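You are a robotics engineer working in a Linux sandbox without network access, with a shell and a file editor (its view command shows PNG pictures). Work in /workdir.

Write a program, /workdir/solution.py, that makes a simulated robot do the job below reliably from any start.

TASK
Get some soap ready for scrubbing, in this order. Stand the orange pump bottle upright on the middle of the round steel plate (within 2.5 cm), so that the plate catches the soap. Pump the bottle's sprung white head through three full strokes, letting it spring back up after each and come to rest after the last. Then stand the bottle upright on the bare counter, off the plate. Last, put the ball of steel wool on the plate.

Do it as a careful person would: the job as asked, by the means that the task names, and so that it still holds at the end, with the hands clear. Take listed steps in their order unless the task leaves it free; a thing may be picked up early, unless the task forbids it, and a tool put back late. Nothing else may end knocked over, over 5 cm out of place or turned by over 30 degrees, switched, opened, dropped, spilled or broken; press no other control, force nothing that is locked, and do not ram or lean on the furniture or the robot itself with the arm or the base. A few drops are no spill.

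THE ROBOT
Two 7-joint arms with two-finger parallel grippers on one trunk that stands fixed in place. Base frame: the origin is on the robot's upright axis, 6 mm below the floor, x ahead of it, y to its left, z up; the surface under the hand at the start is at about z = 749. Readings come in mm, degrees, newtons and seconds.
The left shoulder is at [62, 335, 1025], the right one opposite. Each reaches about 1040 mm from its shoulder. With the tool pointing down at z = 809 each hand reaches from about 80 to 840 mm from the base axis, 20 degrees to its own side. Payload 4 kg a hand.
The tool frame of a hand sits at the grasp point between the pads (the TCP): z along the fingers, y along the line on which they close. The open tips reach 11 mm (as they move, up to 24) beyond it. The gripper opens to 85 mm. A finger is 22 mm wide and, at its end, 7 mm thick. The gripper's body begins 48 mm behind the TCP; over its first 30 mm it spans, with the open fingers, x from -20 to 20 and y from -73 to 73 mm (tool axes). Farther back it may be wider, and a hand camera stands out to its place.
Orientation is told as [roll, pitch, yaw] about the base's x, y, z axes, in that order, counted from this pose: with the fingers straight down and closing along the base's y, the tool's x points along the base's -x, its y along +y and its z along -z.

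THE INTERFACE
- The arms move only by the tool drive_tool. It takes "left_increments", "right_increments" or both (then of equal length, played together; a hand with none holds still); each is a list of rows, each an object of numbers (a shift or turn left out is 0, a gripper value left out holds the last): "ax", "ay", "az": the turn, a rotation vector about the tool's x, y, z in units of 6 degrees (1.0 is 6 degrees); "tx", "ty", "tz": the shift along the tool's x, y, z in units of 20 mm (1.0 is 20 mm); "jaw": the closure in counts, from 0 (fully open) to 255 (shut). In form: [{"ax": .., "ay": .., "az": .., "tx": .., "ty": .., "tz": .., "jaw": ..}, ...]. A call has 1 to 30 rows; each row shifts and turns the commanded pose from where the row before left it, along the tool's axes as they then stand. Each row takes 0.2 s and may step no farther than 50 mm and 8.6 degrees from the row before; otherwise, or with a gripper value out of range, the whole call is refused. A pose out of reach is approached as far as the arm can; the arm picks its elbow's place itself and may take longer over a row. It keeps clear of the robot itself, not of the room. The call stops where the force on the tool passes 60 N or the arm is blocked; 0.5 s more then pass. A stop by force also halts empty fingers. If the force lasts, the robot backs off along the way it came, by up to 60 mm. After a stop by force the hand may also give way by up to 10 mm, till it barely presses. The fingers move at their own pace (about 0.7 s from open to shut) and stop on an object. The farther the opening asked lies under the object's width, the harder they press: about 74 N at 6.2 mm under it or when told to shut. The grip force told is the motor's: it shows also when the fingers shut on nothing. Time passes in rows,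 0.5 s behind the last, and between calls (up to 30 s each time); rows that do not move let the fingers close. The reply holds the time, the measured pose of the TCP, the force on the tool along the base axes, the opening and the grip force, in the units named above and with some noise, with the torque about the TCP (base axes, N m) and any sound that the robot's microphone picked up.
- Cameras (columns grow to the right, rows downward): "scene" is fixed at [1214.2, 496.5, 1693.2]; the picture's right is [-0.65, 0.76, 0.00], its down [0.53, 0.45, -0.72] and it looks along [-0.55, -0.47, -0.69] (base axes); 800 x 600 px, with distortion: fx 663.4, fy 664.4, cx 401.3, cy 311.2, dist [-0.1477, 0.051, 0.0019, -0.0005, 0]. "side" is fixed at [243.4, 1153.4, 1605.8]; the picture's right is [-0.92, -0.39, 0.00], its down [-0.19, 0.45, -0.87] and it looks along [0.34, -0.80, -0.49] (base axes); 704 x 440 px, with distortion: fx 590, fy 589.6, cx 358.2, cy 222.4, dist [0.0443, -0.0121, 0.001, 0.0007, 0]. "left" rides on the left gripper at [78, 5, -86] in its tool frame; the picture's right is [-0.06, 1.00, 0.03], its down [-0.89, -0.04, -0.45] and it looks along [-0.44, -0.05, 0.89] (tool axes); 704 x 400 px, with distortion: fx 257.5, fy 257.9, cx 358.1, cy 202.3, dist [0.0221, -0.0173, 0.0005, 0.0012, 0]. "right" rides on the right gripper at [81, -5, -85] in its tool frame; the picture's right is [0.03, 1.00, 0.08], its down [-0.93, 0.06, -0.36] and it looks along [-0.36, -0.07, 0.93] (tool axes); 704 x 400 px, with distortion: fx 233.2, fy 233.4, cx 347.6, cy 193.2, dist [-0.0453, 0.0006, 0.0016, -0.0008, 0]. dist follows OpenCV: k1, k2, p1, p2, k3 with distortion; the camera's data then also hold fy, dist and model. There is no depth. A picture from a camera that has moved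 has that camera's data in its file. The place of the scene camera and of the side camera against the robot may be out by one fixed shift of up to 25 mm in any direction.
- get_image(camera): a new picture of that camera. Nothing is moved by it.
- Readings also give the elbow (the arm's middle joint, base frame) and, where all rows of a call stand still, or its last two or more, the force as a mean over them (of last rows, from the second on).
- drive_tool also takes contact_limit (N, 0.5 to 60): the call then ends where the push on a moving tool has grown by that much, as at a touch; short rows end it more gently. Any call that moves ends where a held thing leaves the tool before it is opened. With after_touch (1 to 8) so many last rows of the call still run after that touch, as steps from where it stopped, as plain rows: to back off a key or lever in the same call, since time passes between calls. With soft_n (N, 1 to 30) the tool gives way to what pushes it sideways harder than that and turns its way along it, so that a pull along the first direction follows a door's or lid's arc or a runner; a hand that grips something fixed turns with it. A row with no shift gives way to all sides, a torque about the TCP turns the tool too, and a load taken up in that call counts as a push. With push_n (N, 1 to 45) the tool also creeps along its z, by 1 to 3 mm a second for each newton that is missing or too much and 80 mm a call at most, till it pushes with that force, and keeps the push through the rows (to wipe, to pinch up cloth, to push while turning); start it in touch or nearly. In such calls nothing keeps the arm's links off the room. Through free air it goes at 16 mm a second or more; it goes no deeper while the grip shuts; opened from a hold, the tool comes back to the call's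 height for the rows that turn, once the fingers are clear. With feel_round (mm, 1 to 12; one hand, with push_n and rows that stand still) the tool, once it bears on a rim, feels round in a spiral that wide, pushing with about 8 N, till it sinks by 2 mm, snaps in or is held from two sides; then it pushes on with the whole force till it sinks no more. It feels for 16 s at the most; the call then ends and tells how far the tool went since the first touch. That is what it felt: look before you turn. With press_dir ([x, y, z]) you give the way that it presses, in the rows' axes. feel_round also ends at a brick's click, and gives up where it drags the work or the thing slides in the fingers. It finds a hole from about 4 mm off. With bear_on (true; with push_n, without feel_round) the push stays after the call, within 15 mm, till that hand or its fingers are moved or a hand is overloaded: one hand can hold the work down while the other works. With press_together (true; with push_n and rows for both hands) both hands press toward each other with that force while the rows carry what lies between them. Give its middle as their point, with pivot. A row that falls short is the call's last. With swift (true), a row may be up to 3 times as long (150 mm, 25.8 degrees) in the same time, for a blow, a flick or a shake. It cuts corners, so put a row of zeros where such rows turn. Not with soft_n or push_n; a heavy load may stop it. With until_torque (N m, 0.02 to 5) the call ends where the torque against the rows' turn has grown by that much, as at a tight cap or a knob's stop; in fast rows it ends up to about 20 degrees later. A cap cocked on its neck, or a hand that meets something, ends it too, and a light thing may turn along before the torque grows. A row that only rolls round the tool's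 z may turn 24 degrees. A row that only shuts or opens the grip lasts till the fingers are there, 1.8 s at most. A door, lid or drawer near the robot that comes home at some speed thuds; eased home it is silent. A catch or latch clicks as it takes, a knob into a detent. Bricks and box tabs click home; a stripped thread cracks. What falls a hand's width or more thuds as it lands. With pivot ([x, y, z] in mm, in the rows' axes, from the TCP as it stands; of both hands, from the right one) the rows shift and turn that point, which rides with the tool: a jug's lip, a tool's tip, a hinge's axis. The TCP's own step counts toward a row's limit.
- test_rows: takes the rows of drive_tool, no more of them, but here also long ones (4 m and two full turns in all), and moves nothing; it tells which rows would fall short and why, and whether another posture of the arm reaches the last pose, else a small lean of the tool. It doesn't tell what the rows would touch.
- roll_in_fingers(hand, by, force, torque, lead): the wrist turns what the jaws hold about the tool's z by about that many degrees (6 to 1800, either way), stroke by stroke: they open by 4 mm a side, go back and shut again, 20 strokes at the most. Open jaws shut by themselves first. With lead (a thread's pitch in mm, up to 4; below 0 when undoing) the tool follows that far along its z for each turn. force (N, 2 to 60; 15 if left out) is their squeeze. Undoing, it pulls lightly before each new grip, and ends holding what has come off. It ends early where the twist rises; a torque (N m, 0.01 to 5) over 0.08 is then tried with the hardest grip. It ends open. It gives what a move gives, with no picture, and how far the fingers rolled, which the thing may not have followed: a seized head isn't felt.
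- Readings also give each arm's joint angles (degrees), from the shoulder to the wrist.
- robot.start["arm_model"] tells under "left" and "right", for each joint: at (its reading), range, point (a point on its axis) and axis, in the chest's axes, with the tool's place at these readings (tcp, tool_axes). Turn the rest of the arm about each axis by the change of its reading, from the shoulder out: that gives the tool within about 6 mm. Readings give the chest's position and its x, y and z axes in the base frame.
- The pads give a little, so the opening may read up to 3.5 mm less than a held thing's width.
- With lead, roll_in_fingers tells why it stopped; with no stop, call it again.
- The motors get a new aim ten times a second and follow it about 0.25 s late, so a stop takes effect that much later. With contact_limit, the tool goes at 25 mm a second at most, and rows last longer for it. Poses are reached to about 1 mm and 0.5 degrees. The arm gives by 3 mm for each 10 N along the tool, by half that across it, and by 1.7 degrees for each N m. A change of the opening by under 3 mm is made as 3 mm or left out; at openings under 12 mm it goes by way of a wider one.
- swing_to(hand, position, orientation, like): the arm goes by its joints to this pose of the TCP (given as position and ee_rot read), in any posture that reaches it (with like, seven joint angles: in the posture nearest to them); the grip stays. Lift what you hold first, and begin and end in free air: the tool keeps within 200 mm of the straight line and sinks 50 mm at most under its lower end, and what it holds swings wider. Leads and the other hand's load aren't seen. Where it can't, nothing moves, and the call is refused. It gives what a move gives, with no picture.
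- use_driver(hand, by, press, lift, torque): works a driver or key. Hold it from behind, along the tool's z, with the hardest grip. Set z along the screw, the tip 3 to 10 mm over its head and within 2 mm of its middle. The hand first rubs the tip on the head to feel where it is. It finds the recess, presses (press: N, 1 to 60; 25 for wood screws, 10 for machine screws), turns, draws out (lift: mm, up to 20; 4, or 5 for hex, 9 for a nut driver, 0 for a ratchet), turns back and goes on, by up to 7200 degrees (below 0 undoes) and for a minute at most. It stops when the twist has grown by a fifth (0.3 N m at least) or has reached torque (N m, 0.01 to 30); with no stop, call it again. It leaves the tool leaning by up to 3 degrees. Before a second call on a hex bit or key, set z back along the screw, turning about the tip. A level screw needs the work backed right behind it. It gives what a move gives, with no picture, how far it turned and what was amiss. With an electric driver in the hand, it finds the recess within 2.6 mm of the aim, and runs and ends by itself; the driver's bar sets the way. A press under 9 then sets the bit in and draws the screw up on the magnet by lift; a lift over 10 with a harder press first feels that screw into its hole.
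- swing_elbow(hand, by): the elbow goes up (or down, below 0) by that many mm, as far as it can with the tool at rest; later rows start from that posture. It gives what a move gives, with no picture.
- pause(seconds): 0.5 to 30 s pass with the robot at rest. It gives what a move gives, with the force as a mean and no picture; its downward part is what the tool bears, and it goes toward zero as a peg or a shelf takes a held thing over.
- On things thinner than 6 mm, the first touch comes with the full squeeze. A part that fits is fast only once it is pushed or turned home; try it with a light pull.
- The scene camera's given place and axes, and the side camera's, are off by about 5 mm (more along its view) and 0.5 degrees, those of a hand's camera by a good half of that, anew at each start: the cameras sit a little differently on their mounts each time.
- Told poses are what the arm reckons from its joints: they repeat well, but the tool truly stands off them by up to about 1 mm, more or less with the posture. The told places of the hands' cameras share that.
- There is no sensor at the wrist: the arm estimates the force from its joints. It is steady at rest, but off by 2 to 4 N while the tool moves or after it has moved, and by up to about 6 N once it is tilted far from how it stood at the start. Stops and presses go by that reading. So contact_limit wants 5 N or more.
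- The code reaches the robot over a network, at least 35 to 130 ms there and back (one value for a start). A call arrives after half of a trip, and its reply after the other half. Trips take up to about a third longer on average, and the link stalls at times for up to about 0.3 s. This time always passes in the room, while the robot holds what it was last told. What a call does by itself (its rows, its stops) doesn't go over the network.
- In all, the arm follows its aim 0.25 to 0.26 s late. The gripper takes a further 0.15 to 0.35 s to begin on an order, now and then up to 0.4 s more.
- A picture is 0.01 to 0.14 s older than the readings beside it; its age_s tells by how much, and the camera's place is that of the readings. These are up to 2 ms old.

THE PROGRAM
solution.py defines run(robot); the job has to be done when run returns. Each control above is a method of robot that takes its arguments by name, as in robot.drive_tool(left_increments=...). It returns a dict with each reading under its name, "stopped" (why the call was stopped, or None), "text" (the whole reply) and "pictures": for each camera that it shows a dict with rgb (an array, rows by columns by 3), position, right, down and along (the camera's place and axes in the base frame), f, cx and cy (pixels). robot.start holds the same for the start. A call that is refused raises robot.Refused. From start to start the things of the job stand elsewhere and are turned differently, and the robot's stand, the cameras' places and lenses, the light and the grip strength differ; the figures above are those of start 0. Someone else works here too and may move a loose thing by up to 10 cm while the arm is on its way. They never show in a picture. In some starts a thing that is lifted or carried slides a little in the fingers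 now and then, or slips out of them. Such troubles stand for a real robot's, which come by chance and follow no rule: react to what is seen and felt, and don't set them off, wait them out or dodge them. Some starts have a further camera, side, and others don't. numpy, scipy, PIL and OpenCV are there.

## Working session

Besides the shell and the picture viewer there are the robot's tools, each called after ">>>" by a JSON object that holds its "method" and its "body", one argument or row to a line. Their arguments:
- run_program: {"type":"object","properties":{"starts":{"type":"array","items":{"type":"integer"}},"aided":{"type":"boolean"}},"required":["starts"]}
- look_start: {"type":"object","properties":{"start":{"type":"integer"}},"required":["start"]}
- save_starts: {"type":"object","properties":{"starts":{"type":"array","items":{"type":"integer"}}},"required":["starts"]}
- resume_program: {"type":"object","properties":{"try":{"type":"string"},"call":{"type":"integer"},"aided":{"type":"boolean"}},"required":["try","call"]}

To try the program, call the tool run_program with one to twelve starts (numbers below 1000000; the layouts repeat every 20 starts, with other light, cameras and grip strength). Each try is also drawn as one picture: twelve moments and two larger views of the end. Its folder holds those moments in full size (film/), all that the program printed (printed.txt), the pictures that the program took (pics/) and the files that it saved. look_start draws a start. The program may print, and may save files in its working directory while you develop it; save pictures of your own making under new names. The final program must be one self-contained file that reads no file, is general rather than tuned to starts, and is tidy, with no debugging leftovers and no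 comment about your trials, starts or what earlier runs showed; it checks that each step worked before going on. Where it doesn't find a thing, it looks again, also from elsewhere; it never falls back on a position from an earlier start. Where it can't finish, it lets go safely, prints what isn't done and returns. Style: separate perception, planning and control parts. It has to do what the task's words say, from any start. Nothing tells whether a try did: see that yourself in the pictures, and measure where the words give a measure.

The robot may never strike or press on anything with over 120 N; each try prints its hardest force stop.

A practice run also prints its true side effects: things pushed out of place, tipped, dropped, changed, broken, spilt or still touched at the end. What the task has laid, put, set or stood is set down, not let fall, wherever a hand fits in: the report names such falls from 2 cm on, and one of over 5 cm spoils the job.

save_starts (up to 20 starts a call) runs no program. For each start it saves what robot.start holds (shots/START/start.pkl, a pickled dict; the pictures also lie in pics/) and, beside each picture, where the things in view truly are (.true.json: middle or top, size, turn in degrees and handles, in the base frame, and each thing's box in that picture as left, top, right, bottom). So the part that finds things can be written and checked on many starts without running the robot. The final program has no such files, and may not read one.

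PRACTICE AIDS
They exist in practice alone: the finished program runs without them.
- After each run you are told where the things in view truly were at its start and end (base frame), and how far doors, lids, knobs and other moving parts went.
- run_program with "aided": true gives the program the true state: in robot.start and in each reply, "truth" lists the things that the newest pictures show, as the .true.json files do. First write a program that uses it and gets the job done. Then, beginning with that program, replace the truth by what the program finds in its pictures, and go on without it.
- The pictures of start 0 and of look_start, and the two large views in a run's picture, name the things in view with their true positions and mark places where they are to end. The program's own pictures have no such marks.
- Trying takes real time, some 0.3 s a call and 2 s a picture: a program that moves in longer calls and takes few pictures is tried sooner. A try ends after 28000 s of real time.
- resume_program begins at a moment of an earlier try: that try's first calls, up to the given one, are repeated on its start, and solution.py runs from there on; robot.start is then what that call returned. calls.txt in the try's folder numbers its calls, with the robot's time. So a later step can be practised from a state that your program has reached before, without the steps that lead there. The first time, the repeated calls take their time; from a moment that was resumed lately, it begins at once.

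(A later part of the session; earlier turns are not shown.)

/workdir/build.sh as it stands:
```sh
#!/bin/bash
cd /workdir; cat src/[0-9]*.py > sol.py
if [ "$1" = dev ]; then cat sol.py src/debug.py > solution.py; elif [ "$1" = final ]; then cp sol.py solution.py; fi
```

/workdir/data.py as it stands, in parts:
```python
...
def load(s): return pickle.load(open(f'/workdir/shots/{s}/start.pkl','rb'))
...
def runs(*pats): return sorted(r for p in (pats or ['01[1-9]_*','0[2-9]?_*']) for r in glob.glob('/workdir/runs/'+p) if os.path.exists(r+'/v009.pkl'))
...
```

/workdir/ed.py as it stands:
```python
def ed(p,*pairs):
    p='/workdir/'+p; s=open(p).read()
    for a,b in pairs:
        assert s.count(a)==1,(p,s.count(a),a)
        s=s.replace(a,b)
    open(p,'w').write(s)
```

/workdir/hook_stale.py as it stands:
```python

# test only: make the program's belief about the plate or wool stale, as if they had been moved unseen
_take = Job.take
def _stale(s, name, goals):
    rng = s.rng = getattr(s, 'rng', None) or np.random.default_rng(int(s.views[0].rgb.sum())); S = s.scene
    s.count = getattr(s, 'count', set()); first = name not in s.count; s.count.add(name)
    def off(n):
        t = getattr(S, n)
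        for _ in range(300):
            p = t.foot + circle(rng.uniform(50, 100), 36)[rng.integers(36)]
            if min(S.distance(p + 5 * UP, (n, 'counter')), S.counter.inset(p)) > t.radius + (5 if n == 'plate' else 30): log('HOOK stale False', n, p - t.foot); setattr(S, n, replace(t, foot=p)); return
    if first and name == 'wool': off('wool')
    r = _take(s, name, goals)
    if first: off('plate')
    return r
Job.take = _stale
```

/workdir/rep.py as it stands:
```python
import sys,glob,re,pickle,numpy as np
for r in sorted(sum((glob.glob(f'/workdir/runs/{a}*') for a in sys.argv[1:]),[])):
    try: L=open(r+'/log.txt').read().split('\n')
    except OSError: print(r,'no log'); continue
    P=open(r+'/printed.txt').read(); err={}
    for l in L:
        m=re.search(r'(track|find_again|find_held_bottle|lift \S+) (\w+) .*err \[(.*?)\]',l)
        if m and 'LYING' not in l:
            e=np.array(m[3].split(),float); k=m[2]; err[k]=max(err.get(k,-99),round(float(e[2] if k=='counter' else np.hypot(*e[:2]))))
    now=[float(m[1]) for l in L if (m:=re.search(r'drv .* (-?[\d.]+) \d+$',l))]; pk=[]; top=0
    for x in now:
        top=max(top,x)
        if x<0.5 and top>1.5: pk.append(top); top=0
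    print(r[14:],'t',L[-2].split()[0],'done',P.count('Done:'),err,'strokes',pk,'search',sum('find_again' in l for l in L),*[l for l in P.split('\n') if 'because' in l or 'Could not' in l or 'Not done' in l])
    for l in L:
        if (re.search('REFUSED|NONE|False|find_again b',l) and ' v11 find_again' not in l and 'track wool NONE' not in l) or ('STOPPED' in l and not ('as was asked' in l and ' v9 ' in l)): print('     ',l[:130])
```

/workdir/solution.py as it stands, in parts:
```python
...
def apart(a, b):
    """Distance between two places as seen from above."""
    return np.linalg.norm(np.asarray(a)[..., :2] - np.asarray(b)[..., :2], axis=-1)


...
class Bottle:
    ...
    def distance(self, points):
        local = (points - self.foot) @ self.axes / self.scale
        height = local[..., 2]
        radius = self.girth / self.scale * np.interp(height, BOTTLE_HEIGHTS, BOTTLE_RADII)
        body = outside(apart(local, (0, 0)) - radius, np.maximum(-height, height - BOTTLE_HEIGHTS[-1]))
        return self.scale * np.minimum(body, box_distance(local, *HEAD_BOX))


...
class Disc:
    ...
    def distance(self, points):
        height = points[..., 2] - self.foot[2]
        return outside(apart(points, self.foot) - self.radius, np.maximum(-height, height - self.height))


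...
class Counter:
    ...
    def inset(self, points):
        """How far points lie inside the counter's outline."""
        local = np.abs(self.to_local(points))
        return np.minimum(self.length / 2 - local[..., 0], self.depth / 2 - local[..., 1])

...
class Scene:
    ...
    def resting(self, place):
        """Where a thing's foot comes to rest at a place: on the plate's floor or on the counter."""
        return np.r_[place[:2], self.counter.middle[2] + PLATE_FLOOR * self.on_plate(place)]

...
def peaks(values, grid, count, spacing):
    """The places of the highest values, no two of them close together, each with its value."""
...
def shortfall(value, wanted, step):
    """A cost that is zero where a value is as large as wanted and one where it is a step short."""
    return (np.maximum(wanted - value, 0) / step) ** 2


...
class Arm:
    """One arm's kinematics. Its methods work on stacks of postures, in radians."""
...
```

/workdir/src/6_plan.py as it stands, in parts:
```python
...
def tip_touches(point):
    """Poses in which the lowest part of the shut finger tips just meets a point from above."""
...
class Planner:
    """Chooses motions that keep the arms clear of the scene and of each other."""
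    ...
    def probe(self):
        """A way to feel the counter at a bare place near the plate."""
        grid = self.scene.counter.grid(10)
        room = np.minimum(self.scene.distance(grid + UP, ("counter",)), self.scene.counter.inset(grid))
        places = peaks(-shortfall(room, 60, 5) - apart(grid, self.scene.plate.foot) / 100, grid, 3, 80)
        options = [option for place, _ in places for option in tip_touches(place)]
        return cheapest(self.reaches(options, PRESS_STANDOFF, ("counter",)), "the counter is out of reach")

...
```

```bash
cd /workdir && python3 - <<'EOF'
from ed import ed
ed('src/6_plan.py',
('''"""A way to feel the counter at a bare place near the plate."""''','''"""A way to feel the counter at a bare and roomy place."""'''),
('''peaks(-shortfall(room, 60, 5) - apart(grid, self.scene.plate.foot) / 100, grid, 3, 80)
        options = [option for place, _ in places for option in tip_touches(place)]''',
'''peaks(-shortfall(room, 100, 20) - apart(grid, (0, 0)) / 100, grid, 4, 80)
        options = [replace(option, cost=option.cost - value) for place, value in places for option in tip_touches(place)]'''))
ed('src/6_plan.py',('''        options = [replace(option, cost=option.cost - value) for place, value in places for option in tip_touches(place)]''','''        options = [replace(touch, cost=touch.cost - value) for place, value in places for touch in tip_touches(place)]'''))
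EOF
./build.sh dev; cat > t_pr.py <<'EOF'
from data import *; import sol
for r in runs('023_*','018_*','014_*','013_start[57]','013_start12'):
    S=pickle.load(open(r+'/scene.pkl','rb')); st=load(int(r.split('start')[-1])%20); d=pickle.load(open(r+'/v009.pkl','rb'))['st']
    P=sol.Planner({h:sol.Arm(h,st) for h in sol.HANDS},S,{h:np.radians(d[h+'_joint angles']) for h in sol.HANDS},{h:0 for h in sol.HANDS}); p=P.probe(); t=S.resting(p.position+24*p.rotation[:,2])
    print(r[14:],p.hand[0],round(p.cost,1),'room',round(S.distance(t+sol.UP,('counter',))),'inset',round(S.counter.inset(t)),end=' | ')
EOF
OMP_NUM_THREADS=1 python3 t_pr.py; cat hook_stale.py >> solution.py
```

```text
013_start12 r 6.2 room 138 inset 100 | 013_start5 r 5.6 room 97 inset 100 | 013_start7 l 5.9 room 104 inset 98 | 014_start1 r 5.7 room 121 inset 100 | 014_start17 r 5.6 room 94 inset 92 | 014_start18 r 6.0 room 95 inset 100 | 014_start19 r 5.9 room 96 inset 100 | 018_start1 r 5.7 room 121 inset 100 | 018_start11 r 5.5 room 105 inset 105 | 018_start13 r 5.6 room 102 inset 100 | 018_start15 r 5.7 room 105 inset 95 | 018_start16 r 5.8 room 115 inset 100 | 018_start2 r 5.1 room 124 inset 95 | 018_start4 r 5.3 room 106 inset 100 | 018_start8 r 5.9 room 100 inset 100 | 023_start200 r 6.0 room 101 inset 100 | 023_start201 r 6.0 room 121 inset 95 | 023_start203 r 5.0 room 144 inset 95 | 023_start204 r 5.4 room 107 inset 97 | 023_start206 r 5.2 room 94 inset 95 | 023_start208 r 5.9 room 97 inset 100 | 023_start209 l 5.0 room 123 inset 103 | 023_start210 r 5.9 room 127 inset 98 | 023_start213 r 5.6 room 97 inset 103 | 023_start214 r 5.2 room 139 inset 97 | 
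```

>>> {"method": "run_program", "body": {
  "starts": [501,502,508,511,513,515,516],
  "aided": true
}}

```text
start 501: the program ran to its end; ended at 351 s after 215 calls; force stops 0; side effects: none; picture: runs/027_start501/film.png
truly, at the start (base frame, mm): hand wash bottle middle [548.0, -170.0, 835.0], turned -112.0 degrees; steel side plate middle [758.0, -307.0, 775.0], turned 79.0 degrees; hand wash pump middle [526.0, -161.0, 937.0], slid to -0.0 (shut 0.0, open 17.0); utility counter top [781.0, -74.0, 767.0], turned 133.0 degrees; steel scourer middle [902.0, 30.0, 785.0]; yard door bolt middle [247.0, -615.0, 1036.0], slid to 0.0 (shut 0.0, open 53.0); lantern charging cradle middle [515.0, -378.0, 781.0], turned -137.0 degrees; lantern charger wall switch middle [654.0, -512.0, 942.0], turned to -11.0 degrees (shut -11.0, open 11.0); lantern charging cradle plug middle [596.0, -574.0, 938.0], turned -137.0 degrees
truly, at the end (base frame, mm): hand wash bottle middle [521.0, -163.0, 835.0], turned -87.0 degrees; steel side plate middle [758.0, -306.0, 775.0], turned 78.0 degrees; hand wash pump middle [498.0, -164.0, 937.0], slid to -0.0 (shut 0.0, open 17.0); utility counter top [781.0, -74.0, 767.0], turned 133.0 degrees; steel scourer middle [755.0, -304.0, 789.0]; yard door bolt middle [247.0, -615.0, 1036.0], slid to 0.0 (shut 0.0, open 53.0); lantern charging cradle plug middle [596.0, -574.0, 938.0], turned -137.0 degrees; lantern charger wall switch middle [654.0, -512.0, 942.0], turned to -11.0 degrees (shut -11.0, open 11.0)
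truly, parts that move: hand wash pump slides from 0 (shut) to 17 (open) mm: -0 at the start, -0 to 16.9 on the way, -0 at the end; yard door bolt slides from 0 (shut) to 53 (open) mm: 0 at the start, 0 to 0 on the way, 0 at the end; lantern charger wall switch turns from -11 (shut) to 11 (open) degrees: -11 at the start, -11 to -11 on the way, -11 at the end; laundry cupboard door turns from 0 (shut) to 105 (open) degrees: 0 at the start, 0 to 0 on the way, 0 at the end; top utility drawer slides from 0 (shut) to 338 (open) mm: 0 at the start, 0 to 0 on the way, 0 at the end
Done: find the things
Done: feel the counter's height
Done: stand the bottle on the plate
Done: pump three full strokes
Done: stand the bottle on the bare counter
Done: put the steel wool on the plate
Done: check the result

start 502: the program ran to its end; ended at 347 s after 217 calls; force stops 0; side effects: spilled 5 ml or g; picture: runs/027_start502/film.png
truly, at the start (base frame, mm): hand wash bottle middle [702.0, -132.0, 927.0], turned 15.0 degrees; steel side plate middle [662.0, 73.0, 867.0], turned -132.0 degrees; hand wash pump middle [708.0, -154.0, 1028.0], slid to -0.0 (shut 0.0, open 17.0); utility counter top [751.0, 42.0, 859.0], turned 139.0 degrees; steel scourer middle [759.0, 225.0, 877.0]; lantern charging cradle middle [523.0, -288.0, 875.0], turned -131.0 degrees; yard door bolt middle [286.0, -552.0, 1162.0], slid to 0.0 (shut 0.0, open 52.0); lantern charger wall switch middle [675.0, -404.0, 1057.0], turned to -11.0 degrees (shut -11.0, open 11.0); lantern charging cradle plug middle [625.0, -472.0, 1052.0], turned -131.0 degrees
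truly, at the end (base frame, mm): hand wash bottle middle [651.0, -103.0, 927.0], turned 115.0 degrees; steel side plate middle [663.0, 73.0, 867.0], turned -132.0 degrees; hand wash pump middle [672.0, -93.0, 1028.0], slid to -0.0 (shut 0.0, open 17.0); utility counter top [751.0, 42.0, 859.0], turned 139.0 degrees; steel scourer middle [667.0, 70.0, 881.0]; yard door bolt middle [286.0, -552.0, 1162.0], slid to 0.0 (shut 0.0, open 52.0)
truly, parts that move: hand wash pump slides from 0 (shut) to 17 (open) mm: -0 at the start, -0 to 16.8 on the way, -0 at the end; yard door bolt slides from 0 (shut) to 52 (open) mm: 0 at the start, 0 to 0 on the way, 0 at the end; lantern charger wall switch turns from -11 (shut) to 11 (open) degrees: -11 at the start, -11 to -11 on the way, -11 at the end; top utility drawer slides from 0 (shut) to 336 (open) mm: 0 at the start, 0 to 0 on the way, 0 at the end
Done: find the things
Done: feel the counter's height
Done: stand the bottle on the plate
Done: pump three full strokes
Done: stand the bottle on the bare counter
Done: put the steel wool on the plate
Done: check the result

start 508: the program ran to its end; ended at 377 s after 216 calls; force stops 0; side effects: none; picture: runs/027_start508/film.png
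truly, at the start (base frame, mm): hand wash bottle middle [375.0, -242.0, 824.0], turned 107.0 degrees; steel side plate middle [732.0, -179.0, 769.0], turned 109.0 degrees; hand wash pump middle [395.0, -235.0, 916.0], slid to -0.0 (shut 0.0, open 15.0); utility counter top [775.0, -15.0, 762.0], turned 133.0 degrees; steel scourer middle [699.0, 87.0, 779.0]; yard door bolt middle [301.0, -507.0, 1030.0], slid to 0.0 (shut 0.0, open 48.0); lantern charging cradle plug middle [613.0, -466.0, 933.0], turned -137.0 degrees; lantern charger wall switch middle [665.0, -410.0, 937.0], turned to -11.0 degrees (shut -11.0, open 11.0); lantern charging cradle middle [539.0, -290.0, 777.0], turned -137.0 degrees; lantern charging cradle cord middle [593.0, -430.0, 805.0]
truly, at the end (base frame, mm): hand wash bottle middle [442.0, -183.0, 824.0], turned 81.0 degrees; steel side plate middle [731.0, -176.0, 769.0], turned 108.0 degrees; hand wash pump middle [463.0, -186.0, 916.0], slid to -0.0 (shut 0.0, open 15.0); utility counter top [775.0, -15.0, 762.0], turned 133.0 degrees; steel scourer middle [736.0, -171.0, 782.0]; checked towel middle [565.0, 582.0, 1049.0], its own corners [[670.0, 493.0, 920.0], [490.0, 683.0, 908.0], [461.0, 668.0, 921.0], [645.0, 484.0, 911.0]], 9% lying open; yard door bolt middle [301.0, -507.0, 1030.0], slid to 0.0 (shut 0.0, open 48.0)
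truly, parts that move: hand wash pump slides from 0 (shut) to 15 (open) mm: -0 at the start, -0 to 15.2 on the way, -0 at the end; yard door bolt slides from 0 (shut) to 48 (open) mm: 0 at the start, 0 to 0 on the way, 0 at the end; lantern charger wall switch turns from -11 (shut) to 11 (open) degrees: -11 at the start, -11 to -11 on the way, -11 at the end; laundry cupboard door turns from 0 (shut) to 105 (open) degrees: 0 at the start, 0 to 0 on the way, 0 at the end; top utility drawer slides from 0 (shut) to 304 (open) mm: 0 at the start, 0 to 0 on the way, 0 at the end
Done: find the things
Done: feel the counter's height
Done: stand the bottle on the plate
Done: pump three full strokes
Done: stand the bottle on the bare counter
Done: put the steel wool on the plate
Done: check the result

start 511: the program ran to its end; ended at 293 s after 190 calls; force stops 0; side effects: none; picture: runs/027_start511/film.png
truly, at the start (base frame, mm): hand wash bottle middle [602.0, -76.0, 777.0], turned -177.0 degrees; steel side plate middle [730.0, 86.0, 722.0], turned 46.0 degrees; hand wash pump middle [600.0, -55.0, 869.0], slid to -0.0 (shut 0.0, open 15.0); utility counter top [748.0, 48.0, 715.0], turned 139.0 degrees; steel scourer middle [837.0, 184.0, 732.0]; lantern charger wall switch middle [674.0, -358.0, 882.0], turned to -11.0 degrees (shut -11.0, open 11.0); lantern charging cradle middle [537.0, -250.0, 729.0], turned -131.0 degrees; lantern charging cradle plug middle [628.0, -419.0, 878.0], turned -131.0 degrees; lantern charging cradle cord middle [605.0, -387.0, 754.0]; yard door bolt middle [319.0, -488.0, 970.0], slid to 0.0 (shut 0.0, open 48.0)
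truly, at the end (base frame, mm): hand wash bottle middle [615.0, -54.0, 777.0], turned -126.0 degrees; steel side plate middle [730.0, 86.0, 722.0], turned 46.0 degrees; hand wash pump middle [598.0, -42.0, 869.0], slid to -0.0 (shut 0.0, open 15.0); utility counter top [748.0, 48.0, 715.0], turned 139.0 degrees; steel scourer middle [730.0, 89.0, 736.0]; yard door bolt middle [319.0, -488.0, 970.0], slid to 0.0 (shut 0.0, open 48.0)
truly, parts that move: hand wash pump slides from 0 (shut) to 15 (open) mm: -0 at the start, -0 to 15.3 on the way, -0 at the end; lantern charger wall switch turns from -11 (shut) to 11 (open) degrees: -11 at the start, -11 to -11 on the way, -11 at the end; yard door bolt slides from 0 (shut) to 48 (open) mm: 0 at the start, 0 to 0 on the way, 0 at the end; laundry cupboard door turns from 0 (shut) to 105 (open) degrees: 0 at the start, 0 to 0 on the way, 0 at the end; top utility drawer slides from 0 (shut) to 305 (open) mm: 0 at the start, 0 to 0 on the way, 0 at the end
Done: find the things
Done: feel the counter's height
Done: stand the bottle on the plate
Done: pump three full strokes
Done: stand the bottle on the bare counter
Done: put the steel wool on the plate
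Done: check the result

start 513: the program ran to its end; ended at 298 s after 196 calls; force stops 0; side effects: none; picture: runs/027_start513/film.png
truly, at the start (base frame, mm): hand wash bottle middle [363.0, -215.0, 770.0], turned -98.0 degrees; steel side plate middle [643.0, 25.0, 716.0], turned 28.0 degrees; hand wash pump middle [343.0, -212.0, 862.0], slid to -0.0 (shut 0.0, open 15.0); utility counter top [761.0, 63.0, 708.0], turned 139.0 degrees; steel scourer middle [793.0, 173.0, 725.0]; yard door bolt middle [334.0, -470.0, 958.0], slid to 0.0 (shut 0.0, open 47.0); lantern charging cradle plug middle [642.0, -401.0, 867.0], turned -131.0 degrees; lantern charger wall switch middle [688.0, -340.0, 871.0], turned to -11.0 degrees (shut -11.0, open 11.0); lantern charging cradle middle [552.0, -233.0, 722.0], turned -131.0 degrees; lantern charging cradle cord middle [619.0, -370.0, 746.0]
truly, at the end (base frame, mm): hand wash bottle middle [502.0, -85.0, 770.0], turned -75.0 degrees; steel side plate middle [643.0, 25.0, 716.0], turned 28.0 degrees; hand wash pump middle [481.0, -91.0, 862.0], slid to -0.0 (shut 0.0, open 15.0); utility counter top [761.0, 63.0, 708.0], turned 139.0 degrees; steel scourer middle [643.0, 20.0, 729.0]; yard door bolt middle [334.0, -470.0, 958.0], slid to 0.0 (shut 0.0, open 47.0)
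truly, parts that move: hand wash pump slides from 0 (shut) to 15 (open) mm: -0 at the start, -0 to 15.2 on the way, -0 at the end; yard door bolt slides from 0 (shut) to 47 (open) mm: 0 at the start, 0 to 0 on the way, 0 at the end; lantern charger wall switch turns from -11 (shut) to 11 (open) degrees: -11 at the start, -11 to -11 on the way, -11 at the end; laundry cupboard door turns from 0 (shut) to 105 (open) degrees: 0 at the start, 0 to 0 on the way, 0 at the end; top utility drawer slides from 0 (shut) to 304 (open) mm: 0 at the start, 0 to 0 on the way, 0 at the end
Done: find the things
Done: feel the counter's height
Done: stand the bottle on the plate
Done: pump three full strokes
Done: stand the bottle on the bare counter
Done: put the steel wool on the plate
Done: check the result

start 515: the program ran to its end; ended at 288 s after 183 calls; force stops 0; side effects: none; picture: runs/027_start515/film.png
truly, at the start (base frame, mm): hand wash bottle middle [692.0, -136.0, 720.0], turned 128.0 degrees; steel side plate middle [655.0, 81.0, 667.0], turned 4.0 degrees; hand wash pump middle [707.0, -124.0, 809.0], slid to -0.0 (shut 0.0, open 15.0); utility counter top [775.0, 43.0, 660.0], turned 135.0 degrees; steel scourer middle [783.0, 263.0, 676.0]; yard door bolt middle [332.0, -451.0, 895.0], slid to 0.0 (shut 0.0, open 46.0); lantern charging cradle plug middle [634.0, -400.0, 810.0], turned -135.0 degrees; lantern charger wall switch middle [682.0, -344.0, 814.0], turned to -11.0 degrees (shut -11.0, open 11.0); lantern charging cradle middle [556.0, -233.0, 673.0], turned -135.0 degrees; lantern charging cradle cord middle [614.0, -370.0, 695.0]; checked towel middle [550.0, 615.0, 900.0], its own corners [[652.0, 534.0, 774.0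], [471.0, 713.0, 766.0], [443.0, 689.0, 772.0], [631.0, 522.0, 766.0]], 10% lying open
truly, at the end (base frame, mm): hand wash bottle middle [606.0, -73.0, 720.0], turned 152.0 degrees; steel side plate middle [655.0, 81.0, 667.0], turned 4.0 degrees; hand wash pump middle [615.0, -55.0, 809.0], slid to -0.0 (shut 0.0, open 15.0); utility counter top [775.0, 43.0, 660.0], turned 135.0 degrees; steel scourer middle [652.0, 86.0, 680.0]; yard door bolt middle [332.0, -451.0, 895.0], slid to 0.0 (shut 0.0, open 46.0)
truly, parts that move: hand wash pump slides from 0 (shut) to 15 (open) mm: -0 at the start, -0 to 14.8 on the way, -0 at the end; yard door bolt slides from 0 (shut) to 46 (open) mm: 0 at the start, 0 to 0 on the way, 0 at the end; lantern charger wall switch turns from -11 (shut) to 11 (open) degrees: -11 at the start, -11 to -11 on the way, -11 at the end; laundry cupboard door turns from 0 (shut) to 105 (open) degrees: 0 at the start, 0 to 0 on the way, 0 at the end; top utility drawer slides from 0 (shut) to 295 (open) mm: 0 at the start, 0 to 0 on the way, 0 at the end; middle utility drawer slides from 0 (shut) to 295 (open) mm: 0 at the start, 0 to 0 on the way, 0 at the end
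Done: find the things
Done: feel the counter's height
Done: stand the bottle on the plate
Done: pump three full strokes
Done: stand the bottle on the bare counter
Done: put the steel wool on the plate
Done: check the result

start 516: the program ran to its end; ended at 320 s after 200 calls; force stops 0; side effects: none; picture: runs/027_start516/film.png
truly, at the start (base frame, mm): hand wash bottle middle [613.0, -155.0, 830.0], turned -114.0 degrees; steel side plate middle [739.0, -57.0, 777.0], turned 130.0 degrees; hand wash pump middle [594.0, -146.0, 919.0], slid to -0.0 (shut 0.0, open 15.0); utility counter top [807.0, -10.0, 769.0], turned 136.0 degrees; steel scourer middle [883.0, 152.0, 786.0]; yard door bolt middle [370.0, -515.0, 1041.0], slid to 0.0 (shut 0.0, open 46.0); lantern charging cradle middle [591.0, -291.0, 784.0], turned -134.0 degrees; lantern charger wall switch middle [720.0, -401.0, 946.0], turned to -11.0 degrees (shut -11.0, open 11.0); lantern charging cradle plug middle [673.0, -459.0, 942.0], turned -134.0 degrees; checked towel middle [569.0, 564.0, 1065.0], its own corners [[670.0, 486.0, 942.0], [490.0, 666.0, 940.0], [463.0, 636.0, 927.0], [655.0, 467.0, 928.0]], 9% lying open
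truly, at the end (base frame, mm): hand wash bottle middle [756.0, -223.0, 830.0], turned -115.0 degrees; steel side plate middle [740.0, -56.0, 777.0], turned 130.0 degrees; hand wash pump middle [737.0, -215.0, 919.0], slid to -0.0 (shut 0.0, open 15.0); utility counter top [807.0, -10.0, 769.0], turned 136.0 degrees; steel scourer middle [739.0, -51.0, 789.0]; yard door bolt middle [370.0, -515.0, 1041.0], slid to 0.0 (shut 0.0, open 46.0)
truly, parts that move: hand wash pump slides from 0 (shut) to 15 (open) mm: -0 at the start, -0 to 14.9 on the way, -0 at the end; yard door bolt slides from 0 (shut) to 46 (open) mm: 0 at the start, 0 to 0 on the way, 0 at the end; lantern charger wall switch turns from -11 (shut) to 11 (open) degrees: -11 at the start, -11 to -11 on the way, -11 at the end; bag clip arm turns from 0 (shut) to 60 (open) degrees: -0 at the start, -0 to -0 on the way, -0 at the end; bag clip arm turns from 0 (shut) to 60 (open) degrees: -0 at the start, -0 to -0 on the way, -0 at the end; bag clip arm turns from 0 (shut) to 60 (open) degrees: -0 at the start, -0 to -0 on the way, -0 at the end; top utility drawer slides from 0 (shut) to 297 (open) mm: 45.5 at the start, 45.5 to 45.5 on the way, 45.5 at the end
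Done: find the things
Done: feel the counter's height
Done: stand the bottle on the plate
Done: pump three full strokes
Done: stand the bottle on the bare counter
Done: put the steel wool on the plate
Done: check the result
```

```bash
cd /workdir; python3 rep.py 027 | cut -c1-135 | grep -v "HOOK\|find_again"; sed -n '/lift/,/press -> /p' runs/027_start502/log.txt | grep -v "drv . 1 " | cut -c1-135 | head -70
```

```text
027_start501 t 348 done 7 {'bottle': 8, 'plate': 6, 'wool': 6, 'counter': 0} strokes [16.7, 16.4, 16.9] search 9
027_start502 t 344 done 7 {'bottle': 31, 'plate': 7, 'wool': 6, 'counter': 0} strokes [7.9, 16.8, 16.8, 16.8] search 9
      80 v16 track plate NONE q 12 (0.0s)
      91 v16 STOPPED drive_tool stopped in row 15 (left hand): the force on the tool changed by as much as was asked; the commanded pos
      91 v16 lower -> False (0.0s)
027_start508 t 377 done 7 {'bottle': 8, 'plate': 9, 'wool': 10, 'counter': 0} strokes [15.2, 15.2, 15.2] search 9
      226 v26 STOPPED drive_tool stopped in row 21 (right hand): the force on the tool changed by as much as was asked; the commanded p
027_start511 t 290 done 7 {'bottle': 4, 'plate': 5, 'wool': 5, 'counter': 0} strokes [15.3, 15.3, 15.2] search 6
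027_start513 t 294 done 7 {'bottle': 6, 'plate': 5, 'wool': 5, 'counter': 0} strokes [15.2, 15.2, 15.2] search 6
027_start515 t 284 done 7 {'bottle': 10, 'plate': 7, 'wool': 5, 'counter': 0} strokes [14.8, 14.8, 14.8] search 6
      96 v16 STOPPED drive_tool stopped in row 18 (right hand): the force on the tool changed by as much as was asked; the commanded po
027_start516 t 315 done 7 {'bottle': 12, 'plate': 10, 'wool': 8, 'counter': 1} strokes [14.9, 14.0, 14.5] search 9
      83 v16 STOPPED drive_tool stopped in row 21 (right hand): the force on the tool changed by as much as was asked; the commanded po
52 v11 lift 6.6 counter [763.2  47.1 859. ] -131 err [12.2  5.1 -0. ] 0 (0.0s)
52 v11 pick left tilt 40 cost 4.5 span 23 [ 14.  46. -18.  41. -19.  68.  54.] (0.4s)
62 v11   drv l 3 [688.3, -70.7, 1104.5] [-0.4, 0.6, 1.7] 61.9 0.0 -0.0 0
63 v12 track bottle [ 706.  -129.1  859. ] -74 err [ 4.   2.9 -0. ] 1 q 87 (0.1s)
66 v12   drv l 10 [697.9, -102.2, 1067.3] [-1.0, 0.8, 1.3] 61.9 0.1 -0.0 0
66 v13 track bottle [ 706.2 -129.   859. ] -75 err [ 4.2  3.  -0. ] 0 q 87 (0.1s)
69 v13   drv l 10 [707.5, -131.4, 1031.6] [0.2, 0.0, 0.6] 61.9 0.1 -0.0 0
69 v14 track bottle [ 706.4 -130.5  859. ] -73 err [ 4.4  1.5 -0. ] 2 q 83 (0.1s)
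71 v14   drv l 3 [707.3, -131.4, 1032.0] [-0.9, -0.2, 1.9] 23.1 89.5 0.6 2
71 v14 holds -> True (0.0s)
71 v14 HOOK stale False plate [55.2 -9.7  0. ]
71 v14 carry [718.4  69.1 863. ] turn 0 cost 0.0 (0.0s)
76 v14   drv l 21 [718.0, 68.7, 1077.6] [-0.9, 0.4, -1.7] 22.9 89.5 -0.0 10
76 v14 holds -> True (0.0s)
76 v15 find_held_bottle bottle [717.5  80.4 904.2] -73 err [-5.5 28.4 23.2] 2 slid [ 0.5 10.3 -0.4] tilt 1.0 (0.0s)
76 v15 track plate [667.2  77.1 859. ] 0 err [ 5.2  4.1 -0. ] 0 q 30 (0.1s)
76 v15 carry [667.2  77.1 863. ] turn 75 cost 0.5 (0.0s)
80 v15   drv l 19 [675.6, 74.4, 1076.8] [-1.8, 2.0, -3.6] 22.9 89.7 -0.0 11
80 v15 holds -> True (0.0s)
80 v16 find_held_bottle bottle [663.6  77.4 903. ] 2 err [-31.4   2.4  24. ] 2 slid [-3.6  0.3 -0.2] tilt 2.0 (0.0s)
80 v16 track plate NONE q 12 (0.0s)
80 v16 holds -> True (0.0s)
80 v16 carry [ 706.4 -130.5  859. ] turn -25 cost 0.5 (0.1s)
85 v16   drv l 19 [711.3, -136.8, 1072.6] [-0.1, 1.2, -1.5] 22.9 89.4 -0.0 13
87 v16   drv l 4 [712.2, -137.0, 1056.7] [-1.7, 1.2, -0.6] 22.9 90.0 -0.0 13
91 v16   drv l 21 [712.5, -136.5, 1047.9] [0.0, 3.1, 3.8] 22.9 90.2 7.9 13
91 v16 STOPPED drive_tool stopped in row 15 (left hand): the force on the tool changed by as much as was asked; the commanded pose now 
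91 v16 lower -> False (0.0s)
94 v16   drv l 3 [712.0, -136.7, 1051.9] [-1.4, 1.6, 0.0] 62.4 0.0 -0.0 0
96 v16   drv l 8 [653.4, -109.3, 1115.5] [0.2, 0.8, 1.2] 62.4 0.0 -0.0 0
96 v16 viewpoint left tilt 30 cost 9.5 span 0 [45. 23.  0. 32. -1. 96.  1.] (0.2s)
104 v17 viewpoint left tilt 30 cost 9.7 span 0 [ 27.  30.   1.  19.  -0. 101.  14.] (0.2s)
106 v18 find_again bottle [ 774.8 -147.8  859. ] -24 err [ 0.8  7.2 -0. ] -1 q 7 (5.2s)
106 v18 find_again plate [663.3  78.8 859. ] 0 err [ 1.3  5.8 -0. ] 0 q 64 (0.2s)
106 v18 find_again wool [759.5 230.6 859. ] 0 err [ 0.5  5.6 -0. ] 0 q 59 (0.3s)
106 v18 pick right tilt 30 cost 3.6 span 23 [ 37.  44.  34.  40.  -4.  77. -41.] (0.4s)
122 v18   drv r 3 [733.2, -129.1, 1113.4] [-1.2, 0.5, 0.3] 62.4 0.6 -0.0 0
123 v19 track bottle [ 777.3 -154.1  859. ] -24 err [ 3.3  0.9 -0. ] -1 q 68 (0.1s)
126 v19   drv r 10 [757.5, -145.8, 1073.6] [-3.1, 0.4, 0.6] 62.4 0.0 -0.0 0
126 v20 track bottle [ 777.5 -154.8  859. ] -24 err [ 3.5  0.2 -0. ] -1 q 61 (0.1s)
129 v20   drv r 10 [779.5, -155.8, 1031.0] [-2.3, -0.2, 0.5] 62.4 0.1 -0.0 0
129 v21 track bottle [ 776.3 -153.2  859. ] -25 err [ 2.3  1.8 -0. ] -2 q 62 (0.1s)
131 v21   drv r 3 [779.5, -155.9, 1031.4] [-2.8, -0.6, 0.4] 22.9 90.1 -0.0 0
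131 v21 holds -> True (0.0s)
131 v21 carry [663.3  78.8 863. ] turn 50 cost 0.6 (0.1s)
137 v21   drv r 27 [668.4, 80.1, 1074.5] [-0.3, -0.1, -2.2] 22.9 90.2 -0.0 0
137 v21 holds -> True (0.0s)
137 v22 find_held_bottle bottle [664.8  80.5 901.4] 25 err [ 0.8  3.5 -0.6] -1 slid [ 0.6  1.7 -0.6] tilt 0.0 (0.0s)
137 v22 track plate [663.3  77.2 859. ] 0 err [ 1.3  4.2 -0. ] 0 q 44 (0.0s)
139 v22   drv r 3 [668.0, 77.7, 1061.0] [-1.2, -0.2, -3.1] 22.9 89.2 -0.0 0
144 v22   drv r 21 [668.1, 77.7, 1035.9] [-1.2, 0.6, -1.2] 22.9 89.8 -0.0 0
144 v22 lower -> True (0.0s)
146 v22   drv r 3 [667.9, 77.3, 1036.2] [-1.0, -0.9, -0.6] 61.9 0.1 -0.0 0
148 v22   drv r 8 [624.9, 56.5, 1118.8] [-0.3, 1.5, -0.4] 61.9 0.0 -0.0 0
148 v23 track bottle [663.7  77.4 863. ] 26 err [ 0.7  2.4 -0. ] 0 q 63 (0.1s)
148 v23 track plate [664.9  77.2 859. ] 0 err [ 2.9  4.2 -0. ] 0 q 50 (0.0s)
148 v23 press left tilt 15 cost 1.4 span 0 [23. 37.  1. 41.  0. 87. -3.] (0.1s)
156 v23   drv l 3 [652.5, 83.2, 1127.3] [-1.4, 1.9, 0.0] 0.0 72.0 -0.0 0
157 v24 track bottle [663.8  80.1 863. ] 25 err [ 0.8  5.1 -0. ] -1 q 74 (0.1s)
160 v24   drv l 10 [664.0, 82.2, 1081.3] [-1.2, -0.3, 1.1] 0.0 71.0 -0.0 0
160 v25 track bottle [664.5  81.6 863. ] 23 err [ 1.5  6.6 -0. ] -3 q 85 (0.1s)
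160 v26 track plate [663.3  78.8 859. ] 0 err [ 1.3  5.8 -0. ] 0 q 59 (0.0s)
160 v26 track bottle [664.6  82.1 863. ] 23 err [ 1.6  7.1 -0. ] -3 q 85 (0.1s)
186 v26   drv l 17 [664.8, 81.4, 1083.1] [-0.6, 0.0, -0.9] 0.0 71.0 -0.0 0
190 v26 press -> True (0.1s)
```

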